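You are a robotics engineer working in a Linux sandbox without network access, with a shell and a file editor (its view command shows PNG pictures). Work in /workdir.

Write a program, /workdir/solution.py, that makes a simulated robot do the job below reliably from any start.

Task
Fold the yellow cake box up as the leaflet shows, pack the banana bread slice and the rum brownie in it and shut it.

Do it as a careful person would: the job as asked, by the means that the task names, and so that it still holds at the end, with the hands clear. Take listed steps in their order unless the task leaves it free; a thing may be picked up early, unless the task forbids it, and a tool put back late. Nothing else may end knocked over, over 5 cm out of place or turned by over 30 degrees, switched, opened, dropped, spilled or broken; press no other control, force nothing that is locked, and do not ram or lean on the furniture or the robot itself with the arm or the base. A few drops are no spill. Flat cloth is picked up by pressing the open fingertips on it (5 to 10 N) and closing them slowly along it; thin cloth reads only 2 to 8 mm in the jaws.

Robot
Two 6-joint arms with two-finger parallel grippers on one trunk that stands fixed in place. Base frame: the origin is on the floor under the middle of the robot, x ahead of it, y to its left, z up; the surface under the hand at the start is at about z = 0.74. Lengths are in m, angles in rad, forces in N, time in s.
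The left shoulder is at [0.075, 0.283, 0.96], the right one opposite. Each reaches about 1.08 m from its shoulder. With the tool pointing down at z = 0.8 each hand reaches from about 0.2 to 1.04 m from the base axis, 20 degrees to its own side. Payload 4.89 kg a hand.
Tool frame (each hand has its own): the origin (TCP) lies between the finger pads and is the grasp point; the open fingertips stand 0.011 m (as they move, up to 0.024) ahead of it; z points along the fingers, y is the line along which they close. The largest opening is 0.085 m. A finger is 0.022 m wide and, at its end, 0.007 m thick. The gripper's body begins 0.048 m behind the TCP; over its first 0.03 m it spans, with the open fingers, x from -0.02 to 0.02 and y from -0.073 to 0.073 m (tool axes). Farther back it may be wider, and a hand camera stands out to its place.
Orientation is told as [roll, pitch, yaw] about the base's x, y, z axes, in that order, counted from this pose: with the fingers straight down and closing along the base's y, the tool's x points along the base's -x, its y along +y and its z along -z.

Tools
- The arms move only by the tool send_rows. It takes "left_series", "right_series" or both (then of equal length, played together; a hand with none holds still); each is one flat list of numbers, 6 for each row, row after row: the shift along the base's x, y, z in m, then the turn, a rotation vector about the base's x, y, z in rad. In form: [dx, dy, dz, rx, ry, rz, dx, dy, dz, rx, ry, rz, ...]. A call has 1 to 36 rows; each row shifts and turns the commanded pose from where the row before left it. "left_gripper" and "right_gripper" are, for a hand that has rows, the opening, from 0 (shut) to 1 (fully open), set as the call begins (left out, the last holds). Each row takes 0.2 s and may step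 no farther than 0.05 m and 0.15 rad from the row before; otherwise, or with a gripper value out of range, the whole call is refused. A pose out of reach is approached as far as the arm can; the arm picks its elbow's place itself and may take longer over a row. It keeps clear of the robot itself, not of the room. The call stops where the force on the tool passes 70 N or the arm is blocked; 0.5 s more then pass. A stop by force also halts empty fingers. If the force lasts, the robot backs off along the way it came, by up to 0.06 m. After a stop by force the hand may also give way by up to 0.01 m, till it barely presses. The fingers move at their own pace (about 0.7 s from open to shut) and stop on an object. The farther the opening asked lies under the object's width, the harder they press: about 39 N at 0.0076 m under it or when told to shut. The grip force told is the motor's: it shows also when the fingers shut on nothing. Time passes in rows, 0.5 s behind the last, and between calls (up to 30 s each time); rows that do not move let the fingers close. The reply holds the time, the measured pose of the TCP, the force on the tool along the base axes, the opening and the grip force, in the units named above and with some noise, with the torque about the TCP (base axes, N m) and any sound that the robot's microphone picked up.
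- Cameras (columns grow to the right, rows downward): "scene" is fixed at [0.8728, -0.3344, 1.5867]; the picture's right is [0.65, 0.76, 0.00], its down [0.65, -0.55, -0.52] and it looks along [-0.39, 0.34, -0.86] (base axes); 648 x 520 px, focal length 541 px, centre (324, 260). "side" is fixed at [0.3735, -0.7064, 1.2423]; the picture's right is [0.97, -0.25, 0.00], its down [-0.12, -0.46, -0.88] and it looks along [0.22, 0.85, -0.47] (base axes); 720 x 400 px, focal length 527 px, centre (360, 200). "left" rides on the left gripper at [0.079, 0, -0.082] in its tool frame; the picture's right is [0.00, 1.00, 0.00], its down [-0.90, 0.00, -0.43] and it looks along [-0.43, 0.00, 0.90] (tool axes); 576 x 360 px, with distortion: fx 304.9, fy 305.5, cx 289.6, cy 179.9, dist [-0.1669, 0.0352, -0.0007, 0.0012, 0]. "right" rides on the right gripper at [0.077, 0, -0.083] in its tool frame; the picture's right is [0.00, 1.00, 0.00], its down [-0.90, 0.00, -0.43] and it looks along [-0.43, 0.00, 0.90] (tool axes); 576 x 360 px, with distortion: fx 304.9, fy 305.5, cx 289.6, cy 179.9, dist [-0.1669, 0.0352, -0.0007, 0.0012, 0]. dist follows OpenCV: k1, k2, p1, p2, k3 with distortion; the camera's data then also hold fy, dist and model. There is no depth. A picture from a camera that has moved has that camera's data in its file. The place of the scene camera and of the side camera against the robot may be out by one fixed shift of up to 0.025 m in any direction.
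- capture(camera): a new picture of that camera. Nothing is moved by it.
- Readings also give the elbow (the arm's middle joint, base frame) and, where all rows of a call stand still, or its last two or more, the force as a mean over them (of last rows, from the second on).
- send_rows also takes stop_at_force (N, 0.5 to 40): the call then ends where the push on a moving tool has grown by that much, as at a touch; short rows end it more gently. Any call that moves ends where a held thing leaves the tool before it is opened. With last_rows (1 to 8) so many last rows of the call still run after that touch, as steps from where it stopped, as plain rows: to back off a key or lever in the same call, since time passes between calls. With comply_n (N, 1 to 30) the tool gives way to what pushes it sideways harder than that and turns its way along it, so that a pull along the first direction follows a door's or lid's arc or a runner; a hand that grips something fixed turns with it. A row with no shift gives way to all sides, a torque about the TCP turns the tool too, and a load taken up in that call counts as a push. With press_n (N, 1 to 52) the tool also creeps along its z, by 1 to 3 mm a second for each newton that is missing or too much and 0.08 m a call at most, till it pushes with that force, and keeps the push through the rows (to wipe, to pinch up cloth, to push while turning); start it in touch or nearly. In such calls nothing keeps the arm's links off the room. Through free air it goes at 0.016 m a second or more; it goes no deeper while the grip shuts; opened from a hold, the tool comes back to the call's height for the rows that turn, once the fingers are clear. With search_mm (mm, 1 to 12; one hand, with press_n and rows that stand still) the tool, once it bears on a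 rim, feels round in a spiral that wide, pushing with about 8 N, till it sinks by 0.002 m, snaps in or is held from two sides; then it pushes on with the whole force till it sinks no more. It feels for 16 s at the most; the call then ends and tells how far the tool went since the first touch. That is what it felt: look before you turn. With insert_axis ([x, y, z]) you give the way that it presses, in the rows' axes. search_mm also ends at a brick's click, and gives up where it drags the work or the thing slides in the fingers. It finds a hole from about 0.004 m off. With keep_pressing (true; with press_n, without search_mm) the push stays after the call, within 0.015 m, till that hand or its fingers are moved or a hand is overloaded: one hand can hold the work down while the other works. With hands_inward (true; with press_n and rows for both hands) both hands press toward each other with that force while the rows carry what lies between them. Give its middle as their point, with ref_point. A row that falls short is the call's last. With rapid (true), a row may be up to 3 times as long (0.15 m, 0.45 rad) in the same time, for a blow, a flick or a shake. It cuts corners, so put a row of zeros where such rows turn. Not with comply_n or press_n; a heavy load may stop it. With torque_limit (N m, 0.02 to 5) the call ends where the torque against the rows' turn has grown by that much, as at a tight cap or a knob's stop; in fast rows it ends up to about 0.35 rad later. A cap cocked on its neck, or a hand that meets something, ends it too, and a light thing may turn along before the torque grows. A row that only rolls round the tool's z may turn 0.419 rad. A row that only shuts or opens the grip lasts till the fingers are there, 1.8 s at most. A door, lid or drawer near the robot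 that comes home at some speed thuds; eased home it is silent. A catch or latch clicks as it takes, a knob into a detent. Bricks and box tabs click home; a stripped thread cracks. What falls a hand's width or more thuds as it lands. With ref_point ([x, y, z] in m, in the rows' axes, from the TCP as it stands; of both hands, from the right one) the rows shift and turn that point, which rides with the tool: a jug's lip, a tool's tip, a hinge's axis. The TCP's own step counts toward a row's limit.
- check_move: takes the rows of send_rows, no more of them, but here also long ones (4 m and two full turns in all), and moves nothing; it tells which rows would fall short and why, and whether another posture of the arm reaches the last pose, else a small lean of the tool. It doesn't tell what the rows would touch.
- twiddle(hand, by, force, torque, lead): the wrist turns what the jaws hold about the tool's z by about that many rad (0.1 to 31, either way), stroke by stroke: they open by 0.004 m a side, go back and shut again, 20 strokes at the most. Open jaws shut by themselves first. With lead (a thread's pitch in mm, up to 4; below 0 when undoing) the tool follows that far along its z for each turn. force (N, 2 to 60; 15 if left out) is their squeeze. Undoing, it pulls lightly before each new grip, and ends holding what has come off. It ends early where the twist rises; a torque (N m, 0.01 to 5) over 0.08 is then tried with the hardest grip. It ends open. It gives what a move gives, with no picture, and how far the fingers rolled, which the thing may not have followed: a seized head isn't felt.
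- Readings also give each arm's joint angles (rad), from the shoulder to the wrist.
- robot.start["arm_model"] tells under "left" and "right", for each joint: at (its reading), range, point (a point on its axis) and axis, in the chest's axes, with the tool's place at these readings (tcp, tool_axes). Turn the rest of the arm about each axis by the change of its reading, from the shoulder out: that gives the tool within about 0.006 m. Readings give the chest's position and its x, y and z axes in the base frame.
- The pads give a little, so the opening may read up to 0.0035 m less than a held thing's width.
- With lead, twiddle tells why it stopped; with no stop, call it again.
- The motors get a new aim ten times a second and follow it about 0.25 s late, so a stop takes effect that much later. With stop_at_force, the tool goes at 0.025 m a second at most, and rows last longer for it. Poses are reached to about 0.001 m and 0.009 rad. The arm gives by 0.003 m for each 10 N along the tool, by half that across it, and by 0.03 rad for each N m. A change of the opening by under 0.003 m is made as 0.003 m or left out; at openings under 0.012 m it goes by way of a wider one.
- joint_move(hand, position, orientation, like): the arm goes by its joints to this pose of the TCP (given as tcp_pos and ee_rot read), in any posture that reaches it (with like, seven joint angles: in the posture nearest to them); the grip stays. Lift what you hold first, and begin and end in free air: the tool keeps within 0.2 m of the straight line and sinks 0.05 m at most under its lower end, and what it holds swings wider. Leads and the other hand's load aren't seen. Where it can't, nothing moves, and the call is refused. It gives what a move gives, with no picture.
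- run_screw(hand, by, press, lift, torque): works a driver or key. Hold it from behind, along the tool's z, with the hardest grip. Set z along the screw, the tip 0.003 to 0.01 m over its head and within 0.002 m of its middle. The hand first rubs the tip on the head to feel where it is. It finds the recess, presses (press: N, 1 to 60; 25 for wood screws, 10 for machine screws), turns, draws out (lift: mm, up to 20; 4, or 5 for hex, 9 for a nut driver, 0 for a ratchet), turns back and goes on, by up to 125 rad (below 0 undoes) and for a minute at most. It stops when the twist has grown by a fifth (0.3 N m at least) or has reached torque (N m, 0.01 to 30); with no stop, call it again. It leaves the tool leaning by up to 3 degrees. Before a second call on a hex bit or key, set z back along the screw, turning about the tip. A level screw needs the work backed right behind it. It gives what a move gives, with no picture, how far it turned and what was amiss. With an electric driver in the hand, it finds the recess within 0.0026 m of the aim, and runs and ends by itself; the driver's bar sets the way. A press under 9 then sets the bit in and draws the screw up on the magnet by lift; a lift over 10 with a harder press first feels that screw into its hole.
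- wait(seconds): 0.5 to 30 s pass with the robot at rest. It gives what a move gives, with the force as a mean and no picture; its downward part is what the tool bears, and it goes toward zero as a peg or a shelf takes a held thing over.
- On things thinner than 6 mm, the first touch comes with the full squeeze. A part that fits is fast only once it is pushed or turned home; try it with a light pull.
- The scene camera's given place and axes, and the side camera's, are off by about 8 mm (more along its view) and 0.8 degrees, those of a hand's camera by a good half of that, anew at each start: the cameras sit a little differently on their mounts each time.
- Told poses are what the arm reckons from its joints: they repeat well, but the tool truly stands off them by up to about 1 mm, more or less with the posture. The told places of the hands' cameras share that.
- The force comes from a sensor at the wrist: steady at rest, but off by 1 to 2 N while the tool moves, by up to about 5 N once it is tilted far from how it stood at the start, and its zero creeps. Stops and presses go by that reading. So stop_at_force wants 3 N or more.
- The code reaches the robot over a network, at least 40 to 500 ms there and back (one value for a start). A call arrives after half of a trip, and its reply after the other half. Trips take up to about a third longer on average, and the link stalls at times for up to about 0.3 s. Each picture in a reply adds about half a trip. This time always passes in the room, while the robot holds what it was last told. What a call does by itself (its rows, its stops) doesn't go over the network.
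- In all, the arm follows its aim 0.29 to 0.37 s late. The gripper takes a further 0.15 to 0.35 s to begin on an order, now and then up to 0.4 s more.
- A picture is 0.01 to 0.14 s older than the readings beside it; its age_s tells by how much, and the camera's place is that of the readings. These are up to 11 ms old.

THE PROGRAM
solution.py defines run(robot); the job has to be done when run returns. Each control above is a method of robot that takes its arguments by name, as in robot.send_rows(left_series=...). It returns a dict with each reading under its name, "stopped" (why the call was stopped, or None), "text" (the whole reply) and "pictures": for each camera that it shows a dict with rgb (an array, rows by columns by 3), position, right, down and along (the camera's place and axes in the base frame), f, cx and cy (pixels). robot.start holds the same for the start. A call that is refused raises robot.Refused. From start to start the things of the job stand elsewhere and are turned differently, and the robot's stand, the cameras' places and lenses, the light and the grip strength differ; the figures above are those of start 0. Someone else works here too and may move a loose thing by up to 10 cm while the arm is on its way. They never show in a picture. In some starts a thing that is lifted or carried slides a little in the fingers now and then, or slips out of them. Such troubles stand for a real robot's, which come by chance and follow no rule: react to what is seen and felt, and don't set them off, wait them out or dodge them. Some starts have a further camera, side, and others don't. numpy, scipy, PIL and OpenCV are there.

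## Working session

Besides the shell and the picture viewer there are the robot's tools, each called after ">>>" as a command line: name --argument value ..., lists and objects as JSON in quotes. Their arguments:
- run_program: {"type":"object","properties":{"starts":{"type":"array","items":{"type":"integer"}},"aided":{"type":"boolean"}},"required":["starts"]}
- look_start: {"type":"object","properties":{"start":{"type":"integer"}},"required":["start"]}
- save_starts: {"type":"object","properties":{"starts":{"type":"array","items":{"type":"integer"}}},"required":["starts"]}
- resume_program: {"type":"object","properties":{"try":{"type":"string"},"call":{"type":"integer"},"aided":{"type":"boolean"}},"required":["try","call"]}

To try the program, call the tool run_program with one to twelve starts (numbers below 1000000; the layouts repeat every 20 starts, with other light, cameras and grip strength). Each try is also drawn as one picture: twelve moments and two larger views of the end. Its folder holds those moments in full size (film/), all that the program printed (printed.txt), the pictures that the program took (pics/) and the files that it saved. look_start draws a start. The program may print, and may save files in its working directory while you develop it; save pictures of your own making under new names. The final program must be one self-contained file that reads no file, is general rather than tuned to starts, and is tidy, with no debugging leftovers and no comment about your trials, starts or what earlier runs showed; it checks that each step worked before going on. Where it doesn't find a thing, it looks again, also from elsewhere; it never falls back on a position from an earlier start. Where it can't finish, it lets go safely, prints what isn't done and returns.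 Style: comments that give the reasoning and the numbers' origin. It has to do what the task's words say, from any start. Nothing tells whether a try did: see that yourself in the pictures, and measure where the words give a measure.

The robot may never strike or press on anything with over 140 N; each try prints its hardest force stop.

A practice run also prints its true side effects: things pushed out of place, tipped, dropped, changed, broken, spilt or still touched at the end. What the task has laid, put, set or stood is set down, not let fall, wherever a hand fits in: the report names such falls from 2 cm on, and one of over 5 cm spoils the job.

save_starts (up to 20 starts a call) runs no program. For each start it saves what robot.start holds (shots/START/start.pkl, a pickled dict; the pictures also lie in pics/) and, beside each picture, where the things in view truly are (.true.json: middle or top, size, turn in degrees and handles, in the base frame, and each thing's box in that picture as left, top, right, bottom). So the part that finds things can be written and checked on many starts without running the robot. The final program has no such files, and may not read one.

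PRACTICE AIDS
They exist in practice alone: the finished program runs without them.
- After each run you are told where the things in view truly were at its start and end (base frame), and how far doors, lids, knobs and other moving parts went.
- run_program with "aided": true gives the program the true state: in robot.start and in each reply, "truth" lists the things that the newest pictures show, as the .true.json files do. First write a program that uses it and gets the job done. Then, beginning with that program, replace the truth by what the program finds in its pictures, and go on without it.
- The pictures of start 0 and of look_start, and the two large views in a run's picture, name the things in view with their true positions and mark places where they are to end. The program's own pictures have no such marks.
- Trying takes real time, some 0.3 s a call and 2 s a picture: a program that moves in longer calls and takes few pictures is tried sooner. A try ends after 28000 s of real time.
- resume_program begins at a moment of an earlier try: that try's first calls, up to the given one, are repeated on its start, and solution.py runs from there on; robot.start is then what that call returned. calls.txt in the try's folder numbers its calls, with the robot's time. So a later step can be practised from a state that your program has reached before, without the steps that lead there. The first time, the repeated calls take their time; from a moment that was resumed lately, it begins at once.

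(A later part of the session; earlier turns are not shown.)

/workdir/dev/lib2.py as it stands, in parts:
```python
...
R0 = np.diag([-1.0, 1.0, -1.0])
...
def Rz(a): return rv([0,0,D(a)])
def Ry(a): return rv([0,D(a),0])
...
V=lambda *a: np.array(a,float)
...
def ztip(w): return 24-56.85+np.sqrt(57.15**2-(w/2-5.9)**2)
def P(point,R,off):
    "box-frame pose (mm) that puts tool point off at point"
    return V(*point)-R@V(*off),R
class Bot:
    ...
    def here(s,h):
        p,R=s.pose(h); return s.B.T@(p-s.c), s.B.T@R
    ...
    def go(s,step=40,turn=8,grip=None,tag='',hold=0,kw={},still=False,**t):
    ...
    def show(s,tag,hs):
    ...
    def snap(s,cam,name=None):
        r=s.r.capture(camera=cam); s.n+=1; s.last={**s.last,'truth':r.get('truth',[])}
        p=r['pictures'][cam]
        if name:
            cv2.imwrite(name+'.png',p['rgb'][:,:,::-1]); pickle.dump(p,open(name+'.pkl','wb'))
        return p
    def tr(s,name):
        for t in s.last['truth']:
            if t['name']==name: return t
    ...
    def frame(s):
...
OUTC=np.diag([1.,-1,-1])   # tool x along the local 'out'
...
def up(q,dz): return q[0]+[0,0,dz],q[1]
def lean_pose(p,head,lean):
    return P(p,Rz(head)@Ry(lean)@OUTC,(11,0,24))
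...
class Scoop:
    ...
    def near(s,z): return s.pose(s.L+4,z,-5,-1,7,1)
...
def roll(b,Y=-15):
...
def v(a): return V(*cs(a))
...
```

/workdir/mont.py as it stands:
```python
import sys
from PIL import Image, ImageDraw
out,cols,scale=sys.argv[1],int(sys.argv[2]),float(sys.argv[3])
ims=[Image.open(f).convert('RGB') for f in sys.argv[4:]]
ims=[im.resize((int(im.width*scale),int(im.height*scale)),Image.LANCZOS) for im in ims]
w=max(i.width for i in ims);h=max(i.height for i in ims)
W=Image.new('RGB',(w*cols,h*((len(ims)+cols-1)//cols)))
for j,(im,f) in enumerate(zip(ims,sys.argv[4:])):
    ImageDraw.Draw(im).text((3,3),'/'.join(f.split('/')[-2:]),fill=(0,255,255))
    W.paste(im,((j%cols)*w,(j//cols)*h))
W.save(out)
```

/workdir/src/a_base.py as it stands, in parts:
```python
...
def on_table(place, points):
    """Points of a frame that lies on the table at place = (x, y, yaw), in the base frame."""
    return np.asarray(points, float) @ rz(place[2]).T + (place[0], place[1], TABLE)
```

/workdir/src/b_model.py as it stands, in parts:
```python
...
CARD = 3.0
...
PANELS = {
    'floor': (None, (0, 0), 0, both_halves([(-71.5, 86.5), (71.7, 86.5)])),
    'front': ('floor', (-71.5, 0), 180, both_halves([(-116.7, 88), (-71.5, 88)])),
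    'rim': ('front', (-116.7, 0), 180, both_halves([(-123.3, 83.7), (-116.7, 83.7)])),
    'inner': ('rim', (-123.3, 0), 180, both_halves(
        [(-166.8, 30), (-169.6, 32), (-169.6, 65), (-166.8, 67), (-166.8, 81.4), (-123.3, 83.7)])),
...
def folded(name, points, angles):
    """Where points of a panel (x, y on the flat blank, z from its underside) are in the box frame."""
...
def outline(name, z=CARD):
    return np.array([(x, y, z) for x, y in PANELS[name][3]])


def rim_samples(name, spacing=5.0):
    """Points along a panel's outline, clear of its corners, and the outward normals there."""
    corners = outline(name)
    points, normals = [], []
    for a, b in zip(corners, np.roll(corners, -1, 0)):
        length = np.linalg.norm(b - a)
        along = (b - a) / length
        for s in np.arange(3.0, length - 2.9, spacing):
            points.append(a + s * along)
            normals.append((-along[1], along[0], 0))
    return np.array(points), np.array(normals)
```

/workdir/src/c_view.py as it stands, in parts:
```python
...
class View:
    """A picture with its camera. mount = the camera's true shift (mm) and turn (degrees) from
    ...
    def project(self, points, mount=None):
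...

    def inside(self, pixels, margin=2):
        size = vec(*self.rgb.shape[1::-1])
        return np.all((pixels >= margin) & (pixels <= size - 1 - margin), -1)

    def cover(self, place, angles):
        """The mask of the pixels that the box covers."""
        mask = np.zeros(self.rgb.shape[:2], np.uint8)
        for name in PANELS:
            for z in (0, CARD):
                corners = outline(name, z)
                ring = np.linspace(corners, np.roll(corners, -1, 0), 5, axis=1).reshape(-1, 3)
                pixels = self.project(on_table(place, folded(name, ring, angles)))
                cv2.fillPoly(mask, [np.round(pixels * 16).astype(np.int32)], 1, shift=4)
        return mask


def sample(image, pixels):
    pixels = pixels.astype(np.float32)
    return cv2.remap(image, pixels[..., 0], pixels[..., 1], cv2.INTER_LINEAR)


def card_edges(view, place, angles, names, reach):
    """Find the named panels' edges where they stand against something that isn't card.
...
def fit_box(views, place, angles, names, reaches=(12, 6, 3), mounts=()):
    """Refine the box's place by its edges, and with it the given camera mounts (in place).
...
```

>>> run_program --starts '[7]' --aided true

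```text
start 7: the program ran to its end; ended at 124 s after 75 calls; force stops 0; side effects: none; picture: runs/047_start7/film.png
truly, at the start (base frame, m): yellow cake box middle [0.56, -0.007, 0.741], turned -87.0 degrees; banana bread slice middle [0.641, 0.279, 0.757], turned -108.0 degrees; yellow cake box inside top [0.562, -0.006, 0.743], turned -87.0 degrees; rum brownie middle [0.61, -0.298, 0.758], turned 121.0 degrees; white cake board middle [0.61, -0.298, 0.744], turned 117.0 degrees; yellow cake box right back ear middle [0.659, -0.111, 0.741], turned to 0.0 degrees (shut 90.0, open 0.0); yellow cake box right side middle [0.566, -0.116, 0.741], turned to 0.0 degrees (shut 90.0, open 0.0); yellow cake box right lid wing middle [0.751, -0.096, 0.741], turned to 0.0 degrees (shut 90.0, open 0.0); yellow cake box right front ear middle [0.469, -0.12, 0.741], turned to -0.0 degrees (shut 90.0, open 0.0); yellow cake box left side middle [0.555, 0.102, 0.741], turned to 0.0 degrees (shut 90.0, open 0.0); yellow cake box left front ear middle [0.458, 0.098, 0.741], turned to -0.0 degrees (shut 90.0, open 0.0); yellow cake box left back ear middle [0.649, 0.107, 0.741], turned to 0.0 degrees (shut 90.0, open 0.0); green cake board middle [0.641, 0.279, 0.744], turned -104.0 degrees; yellow cake box back wall middle [0.655, -0.002, 0.741], turned to -0.0 degrees (shut 90.0, open 0.0); yellow cake box front wall middle [0.466, -0.011, 0.741], turned to -0.0 degrees (shut 90.0, open 0.0); yellow cake box lid middle [0.743, 0.002, 0.741], turned to 0.0 degrees (shut 90.0, open 0.0)
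truly, at the end (base frame, m): yellow cake box middle [0.516, 0.008, 0.742], turned -86.0 degrees; banana bread slice middle [0.641, 0.278, 0.757], turned -108.0 degrees; yellow cake box inside top [0.518, 0.008, 0.743], turned -86.0 degrees; rum brownie middle [0.611, -0.299, 0.758], turned 121.0 degrees; yellow cake box back wall middle [0.61, 0.015, 0.742], turned to -0.0 degrees (shut 90.0, open 0.0); yellow cake box left side middle [0.508, 0.117, 0.742], turned to 0.0 degrees (shut 90.0, open 0.0); yellow cake box front wall middle [0.422, 0.0, 0.742], turned to 0.0 degrees (shut 90.0, open 0.0); yellow cake box right side middle [0.525, -0.101, 0.742], turned to 0.0 degrees (shut 90.0, open 0.0); yellow cake box left back ear middle [0.601, 0.124, 0.742], turned to 0.0 degrees (shut 90.0, open 0.0); yellow cake box wall top middle [0.396, -0.001, 0.742], turned to -0.0 degrees (shut 90.0, open 0.0); yellow cake box right back ear middle [0.618, -0.094, 0.742], turned to 0.0 degrees (shut 90.0, open 0.0); yellow cake box left front ear middle [0.411, 0.109, 0.742], turned to 0.0 degrees (shut 90.0, open 0.0); yellow cake box inner wall middle [0.371, -0.003, 0.742], turned to -0.0 degrees (shut 90.0, open 0.0); yellow cake box right front ear middle [0.428, -0.108, 0.742], turned to 0.0 degrees (shut 90.0, open 0.0); yellow cake box lid middle [0.699, 0.022, 0.742], turned to -0.0 degrees (shut 90.0, open 0.0); yellow cake box left lid wing middle [0.694, 0.121, 0.742], turned to 0.0 degrees (shut 90.0, open 0.0)
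truly, parts that move: yellow cake box right back ear turns from 90 (shut) to 0 (open) degrees: 0 at the start, 0 to 0 on the way, 0 at the end; yellow cake box right side turns from 90 (shut) to 0 (open) degrees: 0 at the start, 0 to 0 on the way, 0 at the end; yellow cake box right lid wing turns from 90 (shut) to 0 (open) degrees: 0 at the start, 0 to 0 on the way, 0 at the end; yellow cake box right front ear turns from 90 (shut) to 0 (open) degrees: -0 at the start, -0 to -0 on the way, 0 at the end; yellow cake box left side turns from 90 (shut) to 0 (open) degrees: 0 at the start, 0 to 0 on the way, 0 at the end; yellow cake box left front ear turns from 90 (shut) to 0 (open) degrees: -0 at the start, -0 to -0 on the way, 0 at the end; yellow cake box left back ear turns from 90 (shut) to 0 (open) degrees: 0 at the start, 0 to 0 on the way, 0 at the end; yellow cake box back wall turns from 90 (shut) to 0 (open) degrees: -0 at the start, -0 to -0 on the way, -0 at the end
frame [560.3  -6.7 740. ] 2.82
rum b w=52 op=52.5 grip=0.1 F=[0.5 0.6 1. ] lifted 0.0 op=52.5 grip=0.0 [1.5 0.7 0.7]
rum b w=51 op=51.3 grip=0.0 F=[ 1.1 -0.3  0.7] lifted 0.0 op=51.3 grip=0.1 [ 0.6 -0.2 -0.1]
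rum b w=50 op=50.4 grip=0.0 F=[0.8 0.6 0.7] lifted 0.0 op=50.4 grip=0.0 [1.2 0.5 0.1]
rum b w=49 op=49.5 grip=0.6 F=[0.4 0.5 0.9] lifted 0.008 op=49.5 grip=0.6 [ 0.3  0.7 -0.3]
rum b w=48 op=47.1 grip=1.5 F=[0.7 1.1 1. ] lifted 0.007 op=47.1 grip=0.7 [ 0.3  0.4 -0.4]
rum b w=47 op=47.1 grip=1.0 F=[0.4 0.3 1.6] lifted 0.007 op=47.1 grip=0.8 [ 0.6 -0.2  0.4]
banan w=52 op=52.5 grip=0.0 F=[0.  0.3 0.2] lifted 0.0 op=52.5 grip=0.1 [-0.3 -0.5 -0.2]
banan w=51 op=51.3 grip=0.0 F=[-0.2 -0.8  0.3] lifted 0.0 op=51.3 grip=0.1 [0.3 0.2 0.5]
banan w=50 op=50.4 grip=0.0 F=[ 0.4 -0.4  0.4] lifted 0.0 op=50.4 grip=0.4 [-0.2  0.5  0.3]
banan w=49 op=49.5 grip=0.8 F=[-0.3 -0.2  0.8] lifted 0.006 op=49.5 grip=1.0 [ 0.3 -0.2 -0.6]
banan w=48 op=46.8 grip=0.9 F=[-0.5 -0.2  0.8] lifted 0.008 op=46.8 grip=1.1 [ 0.2 -1.  -0.8]
banan w=47 op=47.1 grip=1.1 F=[-0.2  0.7  1.1] lifted 0.007 op=47.1 grip=0.1 [ 0.   0.5 -0.5]
[72] press r tip=(30 0 3) e=(0.0 0.3 2.4) F=(-0.9 -0.7 6.1) op=70/1 | 
[73] drag r tip=(-29 26 3) e=(1.3 0.4 2.6) F=(3.3 -1.3 5.8) op=70/1 | box=[-44.  17.  -0.],1,0
[74] off r tip=(-28 26 103) e=(0.5 0.2 0.2) F=(-0.1 0.2 0.1) op=70/0 | box=[-44.  17.   0.],1,0
box=[-44.  17.   0.],1,0
```

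```bash
cd /workdir
cat > dev/e31.py <<'EOF'
def run(robot):
    b=Bot(robot); b.snap('scene'); b.frame(); c,B,a=b.c.copy(),b.B.copy(),b.a
    T={n:b.tr(n) for n in ('rum brownie','banana bread slice')}
    for h,n,W in (('right','rum brownie',50),('left','banana bread slice',50)):
        t=T[n]; ya=(t['yaw']+90)%180-90
        b.c=V(t['centre'][0]*1000,t['centre'][1]*1000,740); b.B=Rz(ya)
        q=P((0,0,10.5),R0,(0,0,ztip(50)))
        b.go(**{h:[up(q,150),up(q,40)]},grip={h:66})
        b.go(**{h:q},step=10,hold=1)
        for w in (47,43,39,35):
            b.go(**{h:q},grip={h:w},hold=4,still=True); g=[]
            for k in range(4): L=robot.wait(seconds=0.5); g.append(round(L[h+'_grip_force'],1))
            print(f"{n[:5]} w={w} op={L[h+'_opening']*1000:.1f} grip={g}")
            if np.mean(g)>3.5: break
        b.go(**{h:q},grip={h:60},hold=3,still=True)
        b.go(**{h:up(q,200)})
    b.c,b.B=c,B
    b.go(left=up(lean_pose((0,300,3),90,0),300))
    for name,w,R,off,dz,d,ya in (('shut',0,R0,(0,0,24),3,(-40,0),0),('shut',0,R0,(0,0,24),6,(40,0),0),('shut y',0,R0,(0,0,24),4,(0,40),0),
            ('lean',0,Rz(-90)@Ry(20)@OUTC,(11,0,24),4,(-40,0),0),('open',70,R0,(0,0,ztip(70)),7,(40,0),0),('open turn',70,R0,(0,0,ztip(70)),7,(0,0),15),('open y',70,R0,(0,0,ztip(70)),7,(0,-40),0)):
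        b.snap('scene'); b.frame()
        q=P((40,0,3),R,off); q2=P((40+d[0],d[1],3),Rz(ya)@R,off)
        b.go(right=[up(q,30),up(q,6)],grip={'right':w},hold=2); b.go(right=up(q,-dz),step=3,hold=3)
        b.go(right=up(q2,-dz),step=5,turn=2,hold=2,tag=name)
        b.go(right=up(b.here('right'),30),hold=1)
EOF
cat dev/lib2.py dev/e31.py > solution.py
```

```text
(no output)
```

>>> run_program --starts '[7]' --aided true

```text
start 7: the program ran to its end; ended at 140 s after 88 calls; force stops 0; side effects: cake slice broken; cake brownie broken; picture: runs/048_start7/film.png
truly, at the start (base frame, m): yellow cake box middle [0.56, -0.007, 0.741], turned -87.0 degrees; banana bread slice middle [0.641, 0.279, 0.757], turned -108.0 degrees; yellow cake box inside top [0.562, -0.006, 0.743], turned -87.0 degrees; rum brownie middle [0.61, -0.298, 0.758], turned 121.0 degrees; white cake board middle [0.61, -0.298, 0.744], turned 117.0 degrees; yellow cake box right back ear middle [0.659, -0.111, 0.741], turned to 0.0 degrees (shut 90.0, open 0.0); yellow cake box right side middle [0.566, -0.116, 0.741], turned to 0.0 degrees (shut 90.0, open 0.0); yellow cake box right lid wing middle [0.751, -0.096, 0.741], turned to 0.0 degrees (shut 90.0, open 0.0); yellow cake box right front ear middle [0.469, -0.12, 0.741], turned to -0.0 degrees (shut 90.0, open 0.0); yellow cake box left side middle [0.555, 0.102, 0.741], turned to 0.0 degrees (shut 90.0, open 0.0); yellow cake box left front ear middle [0.458, 0.098, 0.741], turned to -0.0 degrees (shut 90.0, open 0.0); yellow cake box left back ear middle [0.649, 0.107, 0.741], turned to 0.0 degrees (shut 90.0, open 0.0); green cake board middle [0.641, 0.279, 0.744], turned -104.0 degrees;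 yellow cake box back wall middle [0.655, -0.002, 0.741], turned to -0.0 degrees (shut 90.0, open 0.0); yellow cake box front wall middle [0.466, -0.011, 0.741], turned to -0.0 degrees (shut 90.0, open 0.0); yellow cake box lid middle [0.743, 0.002, 0.741], turned to 0.0 degrees (shut 90.0, open 0.0)
truly, at the end (base frame, m): yellow cake box middle [0.571, -0.003, 0.742], turned -87.0 degrees; banana bread slice middle [0.642, 0.278, 0.757], turned -108.0 degrees; yellow cake box inside top [0.573, -0.003, 0.743], turned -87.0 degrees; rum brownie middle [0.611, -0.298, 0.758], turned 121.0 degrees; yellow cake box back wall middle [0.665, 0.002, 0.742], turned to -0.0 degrees (shut 90.0, open 0.0); yellow cake box right side middle [0.577, -0.112, 0.742], turned to 0.0 degrees (shut 90.0, open 0.0); yellow cake box right back ear middle [0.67, -0.107, 0.742], turned to 0.0 degrees (shut 90.0, open 0.0); yellow cake box left side middle [0.565, 0.106, 0.742], turned to 0.0 degrees (shut 90.0, open 0.0); yellow cake box left back ear middle [0.659, 0.111, 0.742], turned to 0.0 degrees (shut 90.0, open 0.0); yellow cake box front wall middle [0.477, -0.008, 0.742], turned to 0.0 degrees (shut 90.0, open 0.0); yellow cake box lid middle [0.754, 0.007, 0.742], turned to -0.0 degrees (shut 90.0, open 0.0); yellow cake box wall top middle [0.451, -0.009, 0.742], turned to -0.0 degrees (shut 90.0, open 0.0); yellow cake box right front ear middle [0.48, -0.117, 0.742], turned to 0.0 degrees (shut 90.0, open 0.0); yellow cake box right lid wing middle [0.762, -0.092, 0.742], turned to 0.0 degrees (shut 90.0, open 0.0); yellow cake box left front ear middle [0.469, 0.101, 0.742], turned to 0.0 degrees (shut 90.0, open 0.0); yellow cake box left lid wing middle [0.752, 0.106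, 0.742], turned to 0.0 degrees (shut 90.0, open 0.0)
truly, parts that move: yellow cake box right back ear turns from 90 (shut) to 0 (open) degrees: 0 at the start, 0 to 0 on the way, 0 at the end; yellow cake box right side turns from 90 (shut) to 0 (open) degrees: 0 at the start, 0 to 0 on the way, 0 at the end; yellow cake box right lid wing turns from 90 (shut) to 0 (open) degrees: 0 at the start, 0 to 0 on the way, 0 at the end; yellow cake box right front ear turns from 90 (shut) to 0 (open) degrees: -0 at the start, -0 to -0 on the way, 0 at the end; yellow cake box left side turns from 90 (shut) to 0 (open) degrees: 0 at the start, 0 to 0 on the way, 0 at the end; yellow cake box left front ear turns from 90 (shut) to 0 (open) degrees: -0 at the start, -0 to -0 on the way, 0 at the end; yellow cake box left back ear turns from 90 (shut) to 0 (open) degrees: 0 at the start, 0 to 0 on the way, 0 at the end; yellow cake box back wall turns from 90 (shut) to 0 (open) degrees: -0 at the start, -0 to -0 on the way, -0 at the end
frame [560.3  -6.7 740. ] 2.82
rum b w=47 op=47.7 grip=[0.9, 1.0, 1.0, 1.0]
rum b w=43 op=43.5 grip=[0.8, 0.5, 1.6, 0.9]
rum b w=39 op=38.4 grip=[4.1, 4.0, 4.1, 4.0]
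banan w=47 op=46.5 grip=[1.2, 1.2, 1.5, 1.2]
banan w=43 op=43.2 grip=[1.8, 1.4, 1.8, 1.4]
banan w=39 op=39.9 grip=[1.6, 0.4, 1.3, 1.4]
banan w=35 op=35.7 grip=[2.1, 2.9, 2.8, 2.8]
frame [560.3  -6.7 740. ] 2.82
[27] shut r tip=(1 0 3) e=(1.1 0.2 2.5) F=(2.7 -0.8 5.4) op=0/23 | box=[-31.   0.  -0.],0,0
frame [529.2  -7.7 740. ] 2.84
[32] shut r tip=(80 1 2) e=(-0.1 0.5 5.2) F=(-5.5 -0.4 14.1) op=0/23 | box=[37.  1. -0.],0,0
frame [566.2  -5.3 740. ] 2.89
[37] shut y r tip=(39 40 3) e=(-1.0 -0.0 3.5) F=(0.6 -4.0 8.1) op=0/23 | box=[ 0. 34. -1.],-1,0
frame [565.1  29.  740. ] 2.17
[42] lean r tip=(1 10 6) e=(0.8 -0.5 3.3) F=(4.5 -0.8 5.3) op=0/23 | box=[-33.   0.  -0.],-0,0
frame [531.5  27.8 740. ] 2.24
[47] open r tip=(79 1 1) e=(-0.7 1.2 4.4) F=(-4.0 -0.0 11.6) op=72/4 | box=[38.  1. -0.],-0,0
frame [568.8  29.8 740. ] 2.25
[53] open turn r tip=(42 1 2) e=(1.5 1.0 5.8) F=(0.7 -0.3 11.9) op=71/4 | 
frame [568.6  29.4 740. ] 2.36
[58] open y r tip=(41 -37 2) e=(1.3 2.4 5.6) F=(0.0 4.9 12.0) op=71/4 | box=[  1. -32.  -0.],1,0
```

```bash
cd /workdir
python3 -c "
import pickle
L=pickle.load(open('dev/layouts.pkl','rb'))
print({(tuple(T[n]['size']),tuple(T[n]['foot_top_z'])) for T in L.values() for n in ('yellow cake box','banana bread slice','rum brownie','white cake board','green cake board') if n in T})
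for i,T in L.items():
    for n in ('green pop stick','red pop stick','bar towel'):
        if n in T: print(i,n,T[n]['centre'],T[n]['size'])
"; python3 mont.py v/b.png 2 1.4 runs/047_start7/above_left.png runs/047_start7/above_right.png
```

```text
{((0.173, 0.143, 0.003), (0.74, 0.743)), ((0.052, 0.05, 0.02), (0.748, 0.768)), ((0.14, 0.12, 0.008), (0.74, 0.748)), ((0.09, 0.05, 0.018), (0.748, 0.766))}
0 green pop stick [0.798, 0.66, 0.8] [0.019, 0.019, 0.101]Traceback (most recent call last):
  File "<string>", line 7, in <module>
    if n in T: print(i,n,T[n]['centre'],T[n]['size'])
                                        ~~~~^^^^^^^^
KeyError: 'size'
```

View /workdir/v/b.png

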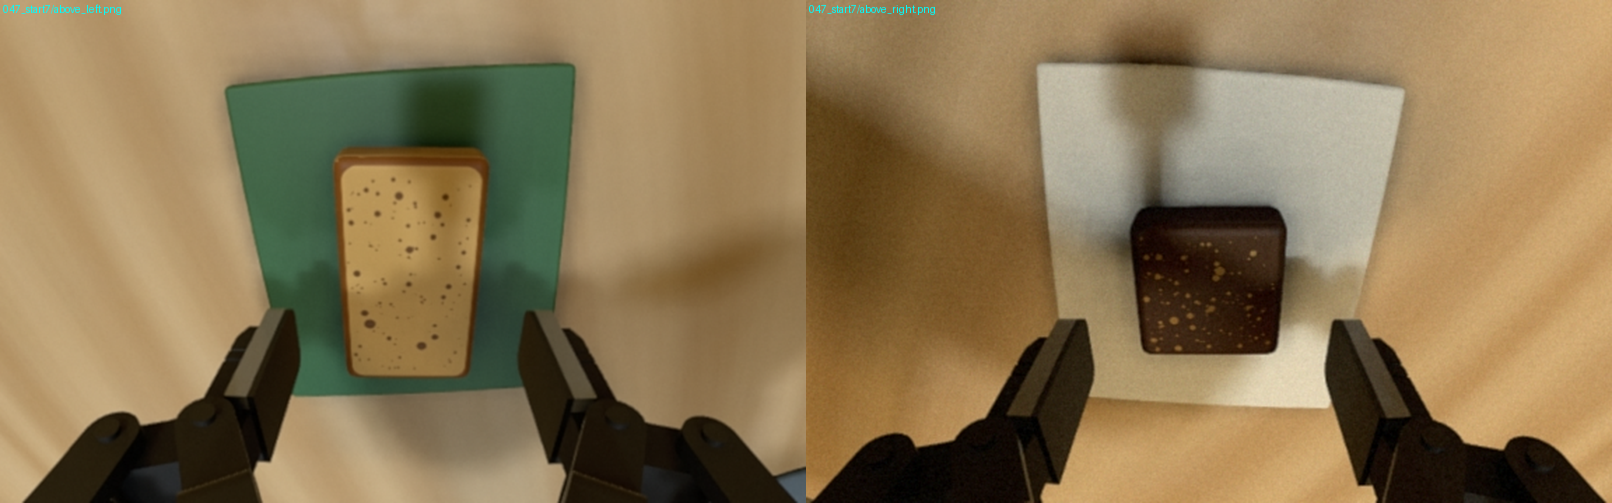

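```bash
cd /workdir && python3 - <<'EOF'
s=open('src/c_view.py').read()
old=s[s.index("    def cover(self, place, angles):"):s.index("def sample(image, pixels):")]
new='''    def cover(self, place, angles):
        """The mask of the pixels that the box covers."""
        return paint(self.rgb.shape[:2], map(self.project, faces(place, angles)))

    def flatten(self, image, points):
        """The image's values at these points of the room, and which of them the picture shows."""
        pixels = self.project(points)
        return sample(image, pixels), self.inside(pixels)


def paint(shape, polygons):
    mask = np.zeros(shape, np.uint8)
    for polygon in polygons:
        cv2.fillPoly(mask, [np.round(polygon * 16).astype(np.int32)], 1, shift=4)
    return mask


'''
s=s.replace(old,new); open('src/c_view.py','w').write(s)
s=open('src/b_model.py').read()
old="def rim_samples(name, spacing=5.0):"
new='''def faces(place, angles):
    """Both faces of every panel in the base frame, with points enough to follow a lens's distortion."""
    for name in PANELS:
        for z in (0, CARD):
            corners = outline(name, z)
            ring = np.linspace(corners, np.roll(corners, -1, 0), 5, axis=1).reshape(-1, 3)
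            yield on_table(place, folded(name, ring, angles))


'''+old
s=s.replace(old,new); open('src/b_model.py','w').write(s)
EOF
cat > src/d_table.py <<'EOF'
# ---------------------------------------------------------------- the table from above

CELL = 3.0
CORNER = vec(90, -540)  # the map's first cell; rows run along x, columns along y
CELLS = np.dstack([*np.mgrid[90:1050:CELL, -540:540:CELL], np.full((320, 360), TABLE)])


def disc(radius):
    size = 2 * round(radius / CELL) + 1
    return cv2.getStructuringElement(cv2.MORPH_ELLIPSE, (size, size))


def search_box(views, place, angles, yaws):
    """The place, anywhere on the table and at one of the yaws, where the box best covers the yellow."""
    maps = []
    for view in views:
        yellow, seen = view.flatten(view.yellow, CELLS)
        lit = view.flatten(view.rgb.max(2), CELLS)[0] > 45  # the fingers are darker, and tell nothing
        maps.append(np.clip((yellow - 0.65) * 8, -1, 1) * (seen & lit))
    best, found = -np.inf, place
    for yaw in yaws:
        score = 0
        for view, yellow in zip(views, maps):
            eye = view.eye()
            cast = (eye + (face - eye) * (eye[2] - TABLE) / (eye[2] - face[:, 2:])
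                    for face in faces((*place[:2], yaw), angles))
            shape = paint((241, 241), ((face[:, 1::-1] - place[1::-1]) / CELL + 120 for face in cast))
            pattern = 2.0 * shape - cv2.dilate(shape, disc(24))
            score = score + cv2.filter2D(yellow, -1, pattern, borderType=cv2.BORDER_CONSTANT)
        if score.max() > best:
            best, found = score.max(), vec(*CELLS.reshape(-1, 3)[score.argmax(), :2], yaw)
    return found


def clearance_map(views, place, angles):
    """For each cell, its distance from the nearest thing or table edge (below 0 inside them).

    A cell is free if any view shows bare wood there, which also clears what tall things hide.
    """
    under = paint(CELLS.shape[:2], ((face[:, 1::-1] - CORNER[::-1]) / CELL for face in faces(place, angles)))
    around = (cv2.dilate(under, disc(45)) > cv2.dilate(under, disc(9)))
    free = cv2.dilate(under, disc(3)) > 0
    for view in views:
        colour, seen = view.flatten(cv2.GaussianBlur(view.rgb, (0, 0), 0.8), CELLS)
        seen &= view.flatten(view.cover(place, angles), CELLS)[0] == 0
        if np.sum(seen & around) < 200:
            continue
        light = colour.sum(2) + 20
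        warmth = 3 * (colour[..., 0] - colour[..., 2]) / light
        # The boards and the leaflet are greyer than the wood; shadows on it keep half of its light.
        free |= (seen & (warmth > np.median(warmth[seen & around]) - 0.14)
                 & (light > 0.55 * np.median(light[seen & around])) & (view.flatten(view.yellow, CELLS)[0] < 0.65))
    free = cv2.morphologyEx(free.astype(np.uint8), cv2.MORPH_CLOSE, disc(3))
    labels = cv2.connectedComponents(cv2.morphologyEx(free, cv2.MORPH_OPEN, disc(6)))[1]
    free = (labels == labels[under > 0].max()).astype(np.uint8)
    return CELL * (cv2.distanceTransform(free, cv2.DIST_L2, 5) - cv2.distanceTransform(1 - free, cv2.DIST_L2, 5))


def crowding(clearance, places, points, margin):
    """For each place of the box, how far the worst of its points is short of the margin."""
    places = np.atleast_2d(places)
    spin = np.exp(1j * np.radians(places[:, 2:]))
    spots = (places[:, :1] + 1j * places[:, 1:2] + spin * (points[:, :2] @ (1, 1j)) - CORNER @ (1, 1j)) / CELL
    return np.maximum(margin - sample(clearance, np.stack([spots.imag, spots.real], -1)).min(1), 0)


class Need:
    """What a step needs: free table under these points of the box frame, and the box's x in a range."""

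    def __init__(self, x_range, *lines):
        self.x_range = x_range
        self.points = np.concatenate([np.linspace(a, b, 7) for a, b in lines] or [np.zeros((1, 2))])

    def shortfall(self, clearance, places, footprint, margin):
        places = np.atleast_2d(places)
        x, y, yaw = places.T
        out_of_reach = sum(np.maximum(np.abs(value - (low + high) / 2) - (high - low) / 2 + margin * share, 0)
                           for value, (low, high), share in ((x, self.x_range, 1), (y, (-150, 110), 1), (yaw, (-16, 22), 0.3)))
        return out_of_reach + crowding(clearance, places, np.concatenate([self.points, footprint]), margin)


def choose_place(clearance, place, footprint, needs):
    """The place for the box that suits the first need best, then the later ones, and is near."""
    best = []
    for yaw in {place[2], *np.arange(-12.0, 19.0, 3.0)}:
        places = vec(*place[:2], yaw) + np.mgrid[-180:181:4, -120:121:4, :1].reshape(3, -1).T
        cost = 10 * needs[0].shortfall(clearance, places, footprint, 5)
        cost += needs[0].shortfall(clearance, places, footprint, 14)
        for need in needs[1:]:
            cost += 0.3 * np.minimum(need.shortfall(clearance, places, footprint[::4], 10), 15)
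        cost += 0.02 * np.linalg.norm((places - place) * (1, 1, 3), axis=1)
        best += [(cost[i], *places[i]) for i in cost.argsort()[:60]]
    cost, places = np.array(best)[:, 0], np.array(best)[:, 1:]
    now = crowding(clearance, place, footprint, 2)
    for share in np.linspace(0.15, 0.9, 6):
        cost += 5 * np.maximum(crowding(clearance, place + share * (places - place), footprint, 2) - now, 0)
    return places[cost.argmin()]
EOF
cat > dev/t_map.py <<'EOF'
import sys,pickle,time
exec(''.join(open(f'/workdir/src/{n}.py').read() for n in ('a_base','b_model','c_view','d_table')))
np.set_printoptions(precision=1,suppress=True,linewidth=170)
ims=[]
N=[Need((380,640),((-38,163*s),(38,163*s))) for s in (1,-1)]+[Need((415,640),((-182,-28),(-182,28)))]+[Need((360,525),((317,-58),(317,0)))]
foot=np.concatenate([rim_samples(n,14)[0][:,:2] for n in PANELS]); print(len(foot))
for k in (1,13,16,18):
    d=f'runs/046_start{k}/'; c,B=pickle.load(open(d+'true.pkl','rb')); tp=vec(c[0],c[1],np.degrees(np.arctan2(B[1,0],B[0,0])))
    M={h:np.zeros(6) for h in HANDS}
    V=[View(pickle.load(open(d+n+'.pkl','rb')),M[h]) for h in HANDS for n in (f'sv_{h}',f'cal_{h}0',f'cal_{h}1',f'cal_{h}2')]
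    t=time.time(); p0=search_box(V[::4],vec(480,0,0),{},np.arange(-60,61,3.)); t1=time.time()
    p,sh=fit_box(V,p0,{},list(PANELS),(14,8,4,3),list(M.values())); t2=time.time()
    C=clearance_map(V,p,{}); t3=time.time()
    q=choose_place(C,p,foot,N); t4=time.time()
    print(k,p0-tp,p-tp,round(sh,2),p,'->',q,[n.shortfall(C,q,foot,2) for n in N],vec(t1-t,t2-t1,t3-t2,t4-t3))
    im=np.mean([v.flatten(v.rgb,CELLS)[0] for v in V[::4]],0).astype(np.uint8)
    im[np.abs(C)<4]=(255,0,0); im[C<-4]//=2
    for P in on_table(q,np.c_[np.concatenate([foot]+[n.points for n in N]),np.zeros(len(foot)+28)]):
        i,j=np.round((P[:2]-CORNER)/CELL).astype(int); im[i,j]=(0,255,255)
    ims.append(im[::-1,::-1,::-1])
cv2.imwrite('v/a.png',cv2.resize(np.vstack([np.hstack(ims[:2]),np.hstack(ims[2:])]),None,fx=2,fy=2))
EOF
python3 dev/t_map.py
```

```text
380
1 [-5.9  1.1 -1.6] [-0.4  1.7 -0.1] 0.91 [362.5 -56.4  10.5] -> [394.5 -56.4   6. ] [array([0.]), array([0.]), array([22.5]), array([0.])] [1.2 1.3 0.3 1.8]
13 [-0.9 -4.  -1.5] [-1.1 -0.   0. ] 0.95 [494.8 -35.   31.5] -> [458.8 -23.   18. ] [array([0.]), array([0.]), array([0.]), array([0.])] [0.8 0.9 0.2 1.5]
16 [ 1.7 -0.1  1. ] [-0.2 -0.9  0.2] 0.92 [430.1  11.2   5.2] -> [422.1  11.2 -12. ] [array([0.]), array([0.]), array([0.]), array([0.])] [0.9 1.3 0.3 1.6]
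18 [-6.   2.   0.8] [-0.6 -1.3  0. ] 0.92 [623.4 -27.3  32.2] -> [615.4 -27.3  15. ] [array([0.]), array([0.]), array([0.]), array([110.1])] [0.8 1.5 0.2 1.4]
```

View /workdir/v/a.png

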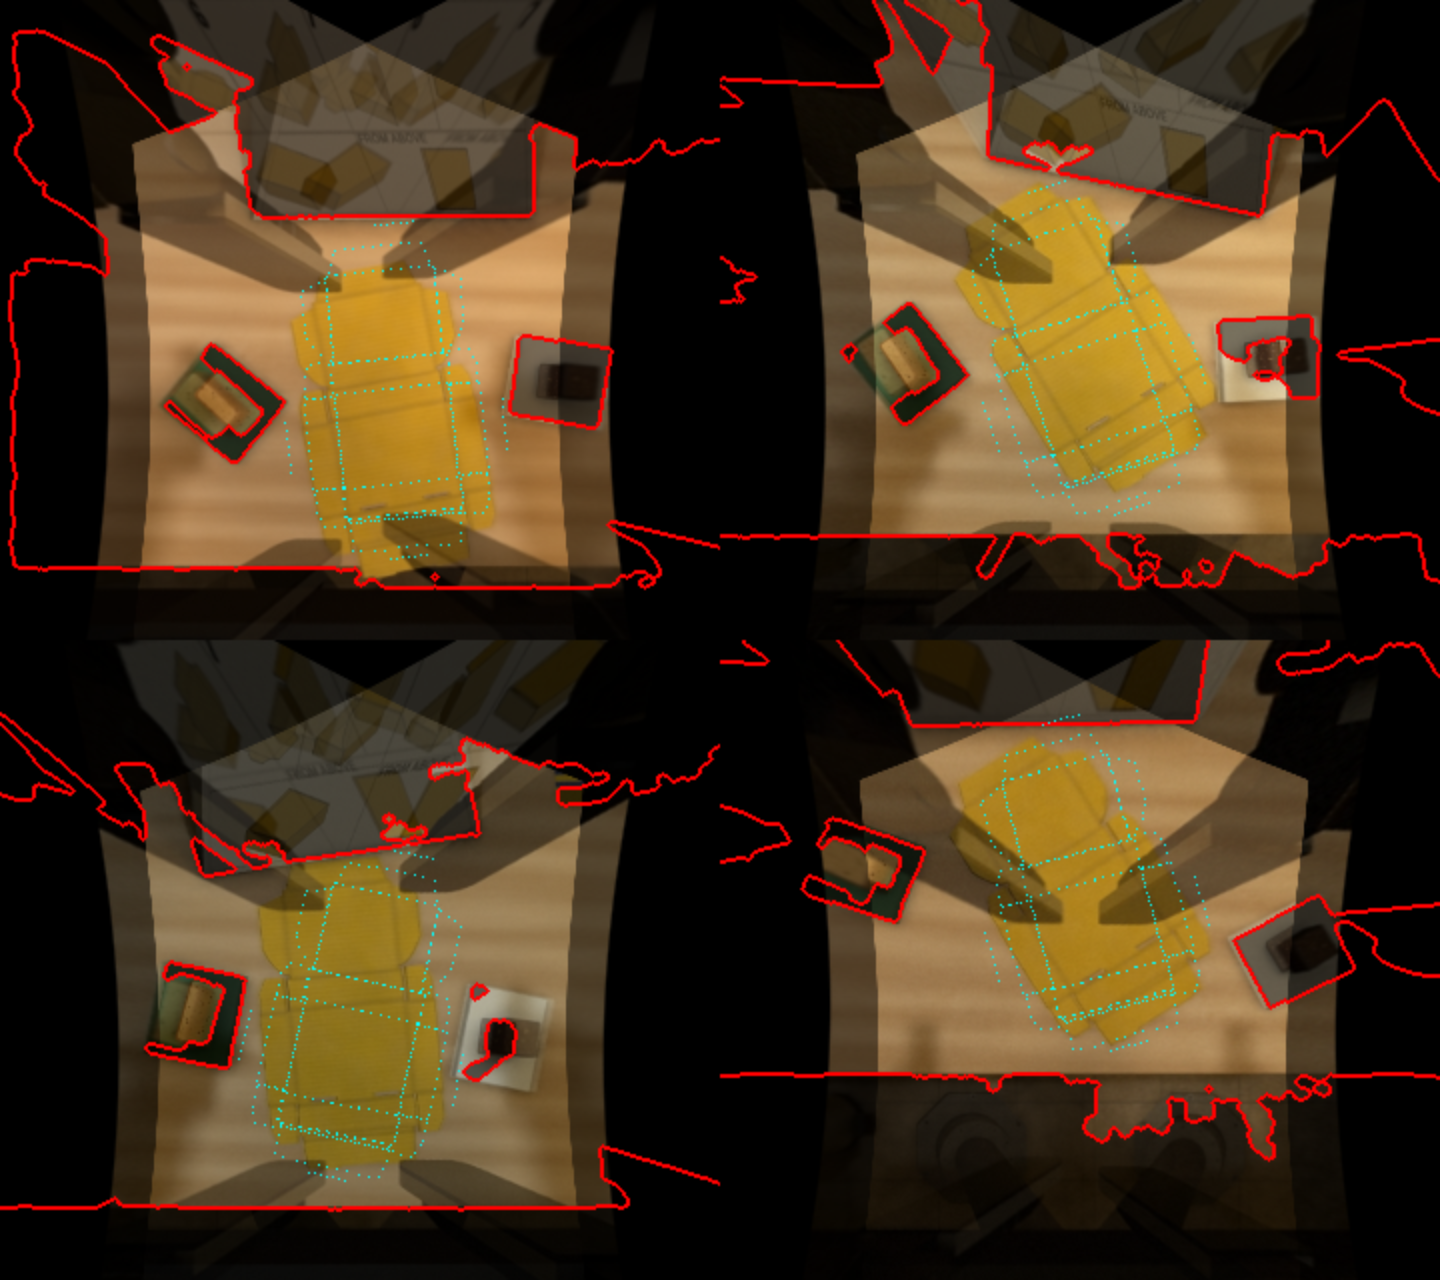

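```bash
cd /workdir && cat > dev/t_feat.py <<'EOF'
import sys,pickle,time,warnings
warnings.simplefilter('ignore')
exec(''.join(open(f'/workdir/src/{n}.py').read() for n in ('a_base','b_model','c_view','d_table')))
rows=[]
for k in (1,13,16,18):
    d=f'runs/046_start{k}/'; c,B=pickle.load(open(d+'true.pkl','rb')); place=vec(c[0],c[1],np.degrees(np.arctan2(B[1,0],B[0,0])))
    M={h:np.zeros(6) for h in HANDS}
    V=[View(pickle.load(open(d+n+'.pkl','rb')),M[h]) for h in HANDS for n in (f'sv_{h}',f'cal_{h}0',f'cal_{h}1',f'cal_{h}2')]
    place,sh=fit_box(V,place,{},list(PANELS),(14,8,4,3),list(M.values()))
    under = paint(CELLS.shape[:2], ((face[:, 1::-1] - CORNER[::-1]) / CELL for face in faces(place, {})))
    around = (cv2.dilate(under, disc(45)) > cv2.dilate(under, disc(9)))
    F=[]
    for view in V:
        colour, seen = view.flatten(cv2.GaussianBlur(view.rgb, (0, 0), 0.8), CELLS)
        px=view.project(CELLS); seen&=~((px[...,1]>225)&(np.abs(px[...,0]-288)>105))
        light=colour.sum(2)+20; w=3*(colour[...,0]-colour[...,2])/light
        m=seen&around; f=np.dstack([w/np.median(w[m]),light/np.median(light[m])]); f[~seen]=np.nan; F.append(f)
        if view is V[0]: print(k,np.median(w[m]),np.median(light[m]))
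    F=np.nanmedian(F,0); F=np.nan_to_num(F)
    g=lambda a:cv2.applyColorMap(np.clip(a*170,0,255).astype(np.uint8),cv2.COLORMAP_TURBO)[::-1,::-1]
    rows.append(np.vstack([g(F[...,0]),g(F[...,1])]))
im=np.hstack(rows); bar=cv2.applyColorMap(np.tile(np.clip(np.floor(np.linspace(0,1.5,im.shape[1])*10)/10*170,0,255).astype(np.uint8),(14,1)),cv2.COLORMAP_TURBO)
cv2.imwrite('v/a.png',np.vstack([im,bar]))
EOF
python3 dev/t_feat.py
```

```text
1 0.6446991 428.06598
13 0.5385922 465.34186
16 0.4614039 381.20493
18 0.6174972 369.74225
```

View /workdir/v/a.png

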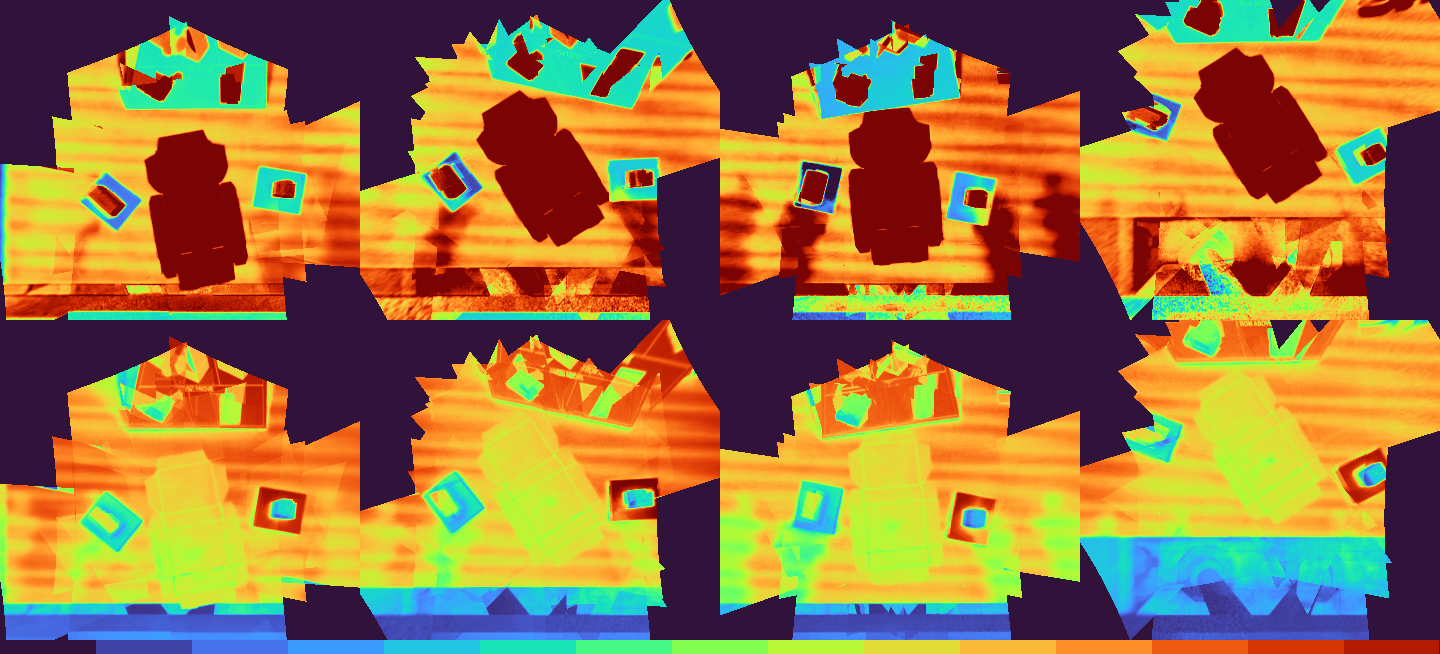

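```bash
cd /workdir && python3 - <<'EOF'
s=open('src/c_view.py').read()
old=s[s.index("    def inside(self, pixels, margin=2):"):s.index("    def cover(self, place, angles):")]
new='''    def inside(self, pixels, margin=2):
        """Which pixels are in the picture and clear of the corners where the hand's own open fingers show."""
        size = vec(*self.rgb.shape[1::-1])
        slopes = (pixels - (self.picture['cx'], self.picture['cy'])) / self.picture['f']
        fingers = (np.abs(slopes[..., 0]) > 0.3) & (slopes[..., 1] > 0.13)
        return np.all((pixels >= margin) & (pixels <= size - 1 - margin), -1) & ~fingers

'''
s=s.replace(old,new); open('src/c_view.py','w').write(s)
s=open('src/d_table.py').read()
old=s[s.index("        lit = view.flatten"):s.index("    best, found = -np.inf")]
s=s.replace(old,"        maps.append(np.clip((yellow - 0.65) * 8, -1, 1) * seen)\n")
old=s[s.index("def clearance_map"):s.index("def crowding")]
new='''def clearance_map(views, place, angles):
    """For each cell, its distance from the nearest thing or from the table's edge (below 0 inside them)."""
    under = paint(CELLS.shape[:2], ((face[:, 1::-1] - CORNER[::-1]) / CELL for face in faces(place, angles)))
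    around = cv2.dilate(under, disc(45)) > cv2.dilate(under, disc(9))
    looks = []
    for view in views:
        colour, seen = view.flatten(cv2.GaussianBlur(view.rgb, (0, 0), 0.8), CELLS)
        seen &= view.flatten(view.cover(place, angles), CELLS)[0] == 0
        if np.sum(seen & around) > 200:
            light = colour.sum(2) + 20
            look = np.dstack([light, (colour[..., 0] - colour[..., 2]) / light])
            looks.append(np.where(seen[..., None], look / np.median(look[seen & around], 0), np.inf))
    looks = np.sort(looks, 0)
    count = np.isfinite(looks[..., 0]).sum(0)
    light = np.take_along_axis(looks[..., 0], count[None] * 6 // 10, 0)[0]
    warmth = np.take_along_axis(looks[..., 1], count[None] * 3 // 10, 0)[0]
    # Against the wood round the box, the room's floor has under 0.6 of the light, and the boards and
    # the leaflet under 0.6 of the warmth. Shadows are dark and warm, so the quantiles lean away from them.
    free = (count > 0) & (light > 0.62) & (warmth > 0.76) | (cv2.dilate(under, disc(3)) > 0)
    free = cv2.morphologyEx(free.astype(np.uint8), cv2.MORPH_CLOSE, disc(3))
    labels = cv2.connectedComponents(cv2.morphologyEx(free, cv2.MORPH_OPEN, disc(12)))[1]
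    free = (labels == labels[under > 0].max()).astype(np.uint8)
    return CELL * (cv2.distanceTransform(free, cv2.DIST_L2, 5) - cv2.distanceTransform(1 - free, cv2.DIST_L2, 5))


'''
s=s.replace(old,new); open('src/d_table.py','w').write(s)
EOF
sed -i 's/fx=2,fy=2/fx=1.5,fy=1.5/' dev/t_map.py; python3 dev/t_map.py
```

```text
380
1 [-5.9  1.1 -1.6] [-0.5  1.8 -0.1] 0.93 [362.4 -56.3  10.4] -> [394.4 -52.3  15. ] [array([0.]), array([0.]), array([22.6]), array([0.])] [1.  1.2 0.3 1.6]
13 [-0.9 -4.  -1.5] [-1.1 -0.   0. ] 0.98 [494.8 -35.   31.5] -> [446.8 -31.   15. ] [array([0.]), array([0.]), array([0.]), array([0.])] [0.8 0.8 0.2 1.4]
16 [ 1.7 -0.1  1. ] [-0.2 -0.9  0.1] 0.93 [430.1  11.2   5.2] -> [418.1   7.2 -12. ] [array([0.]), array([20.3]), array([0.]), array([0.])] [0.8 1.  0.2 1.5]
18 [-6.   2.   0.8] [-0.6 -1.3  0. ] 0.95 [623.4 -27.3  32.2] -> [615.4 -27.3  15. ] [array([0.]), array([0.]), array([0.]), array([113.])] [0.8 1.1 0.2 1.3]
```

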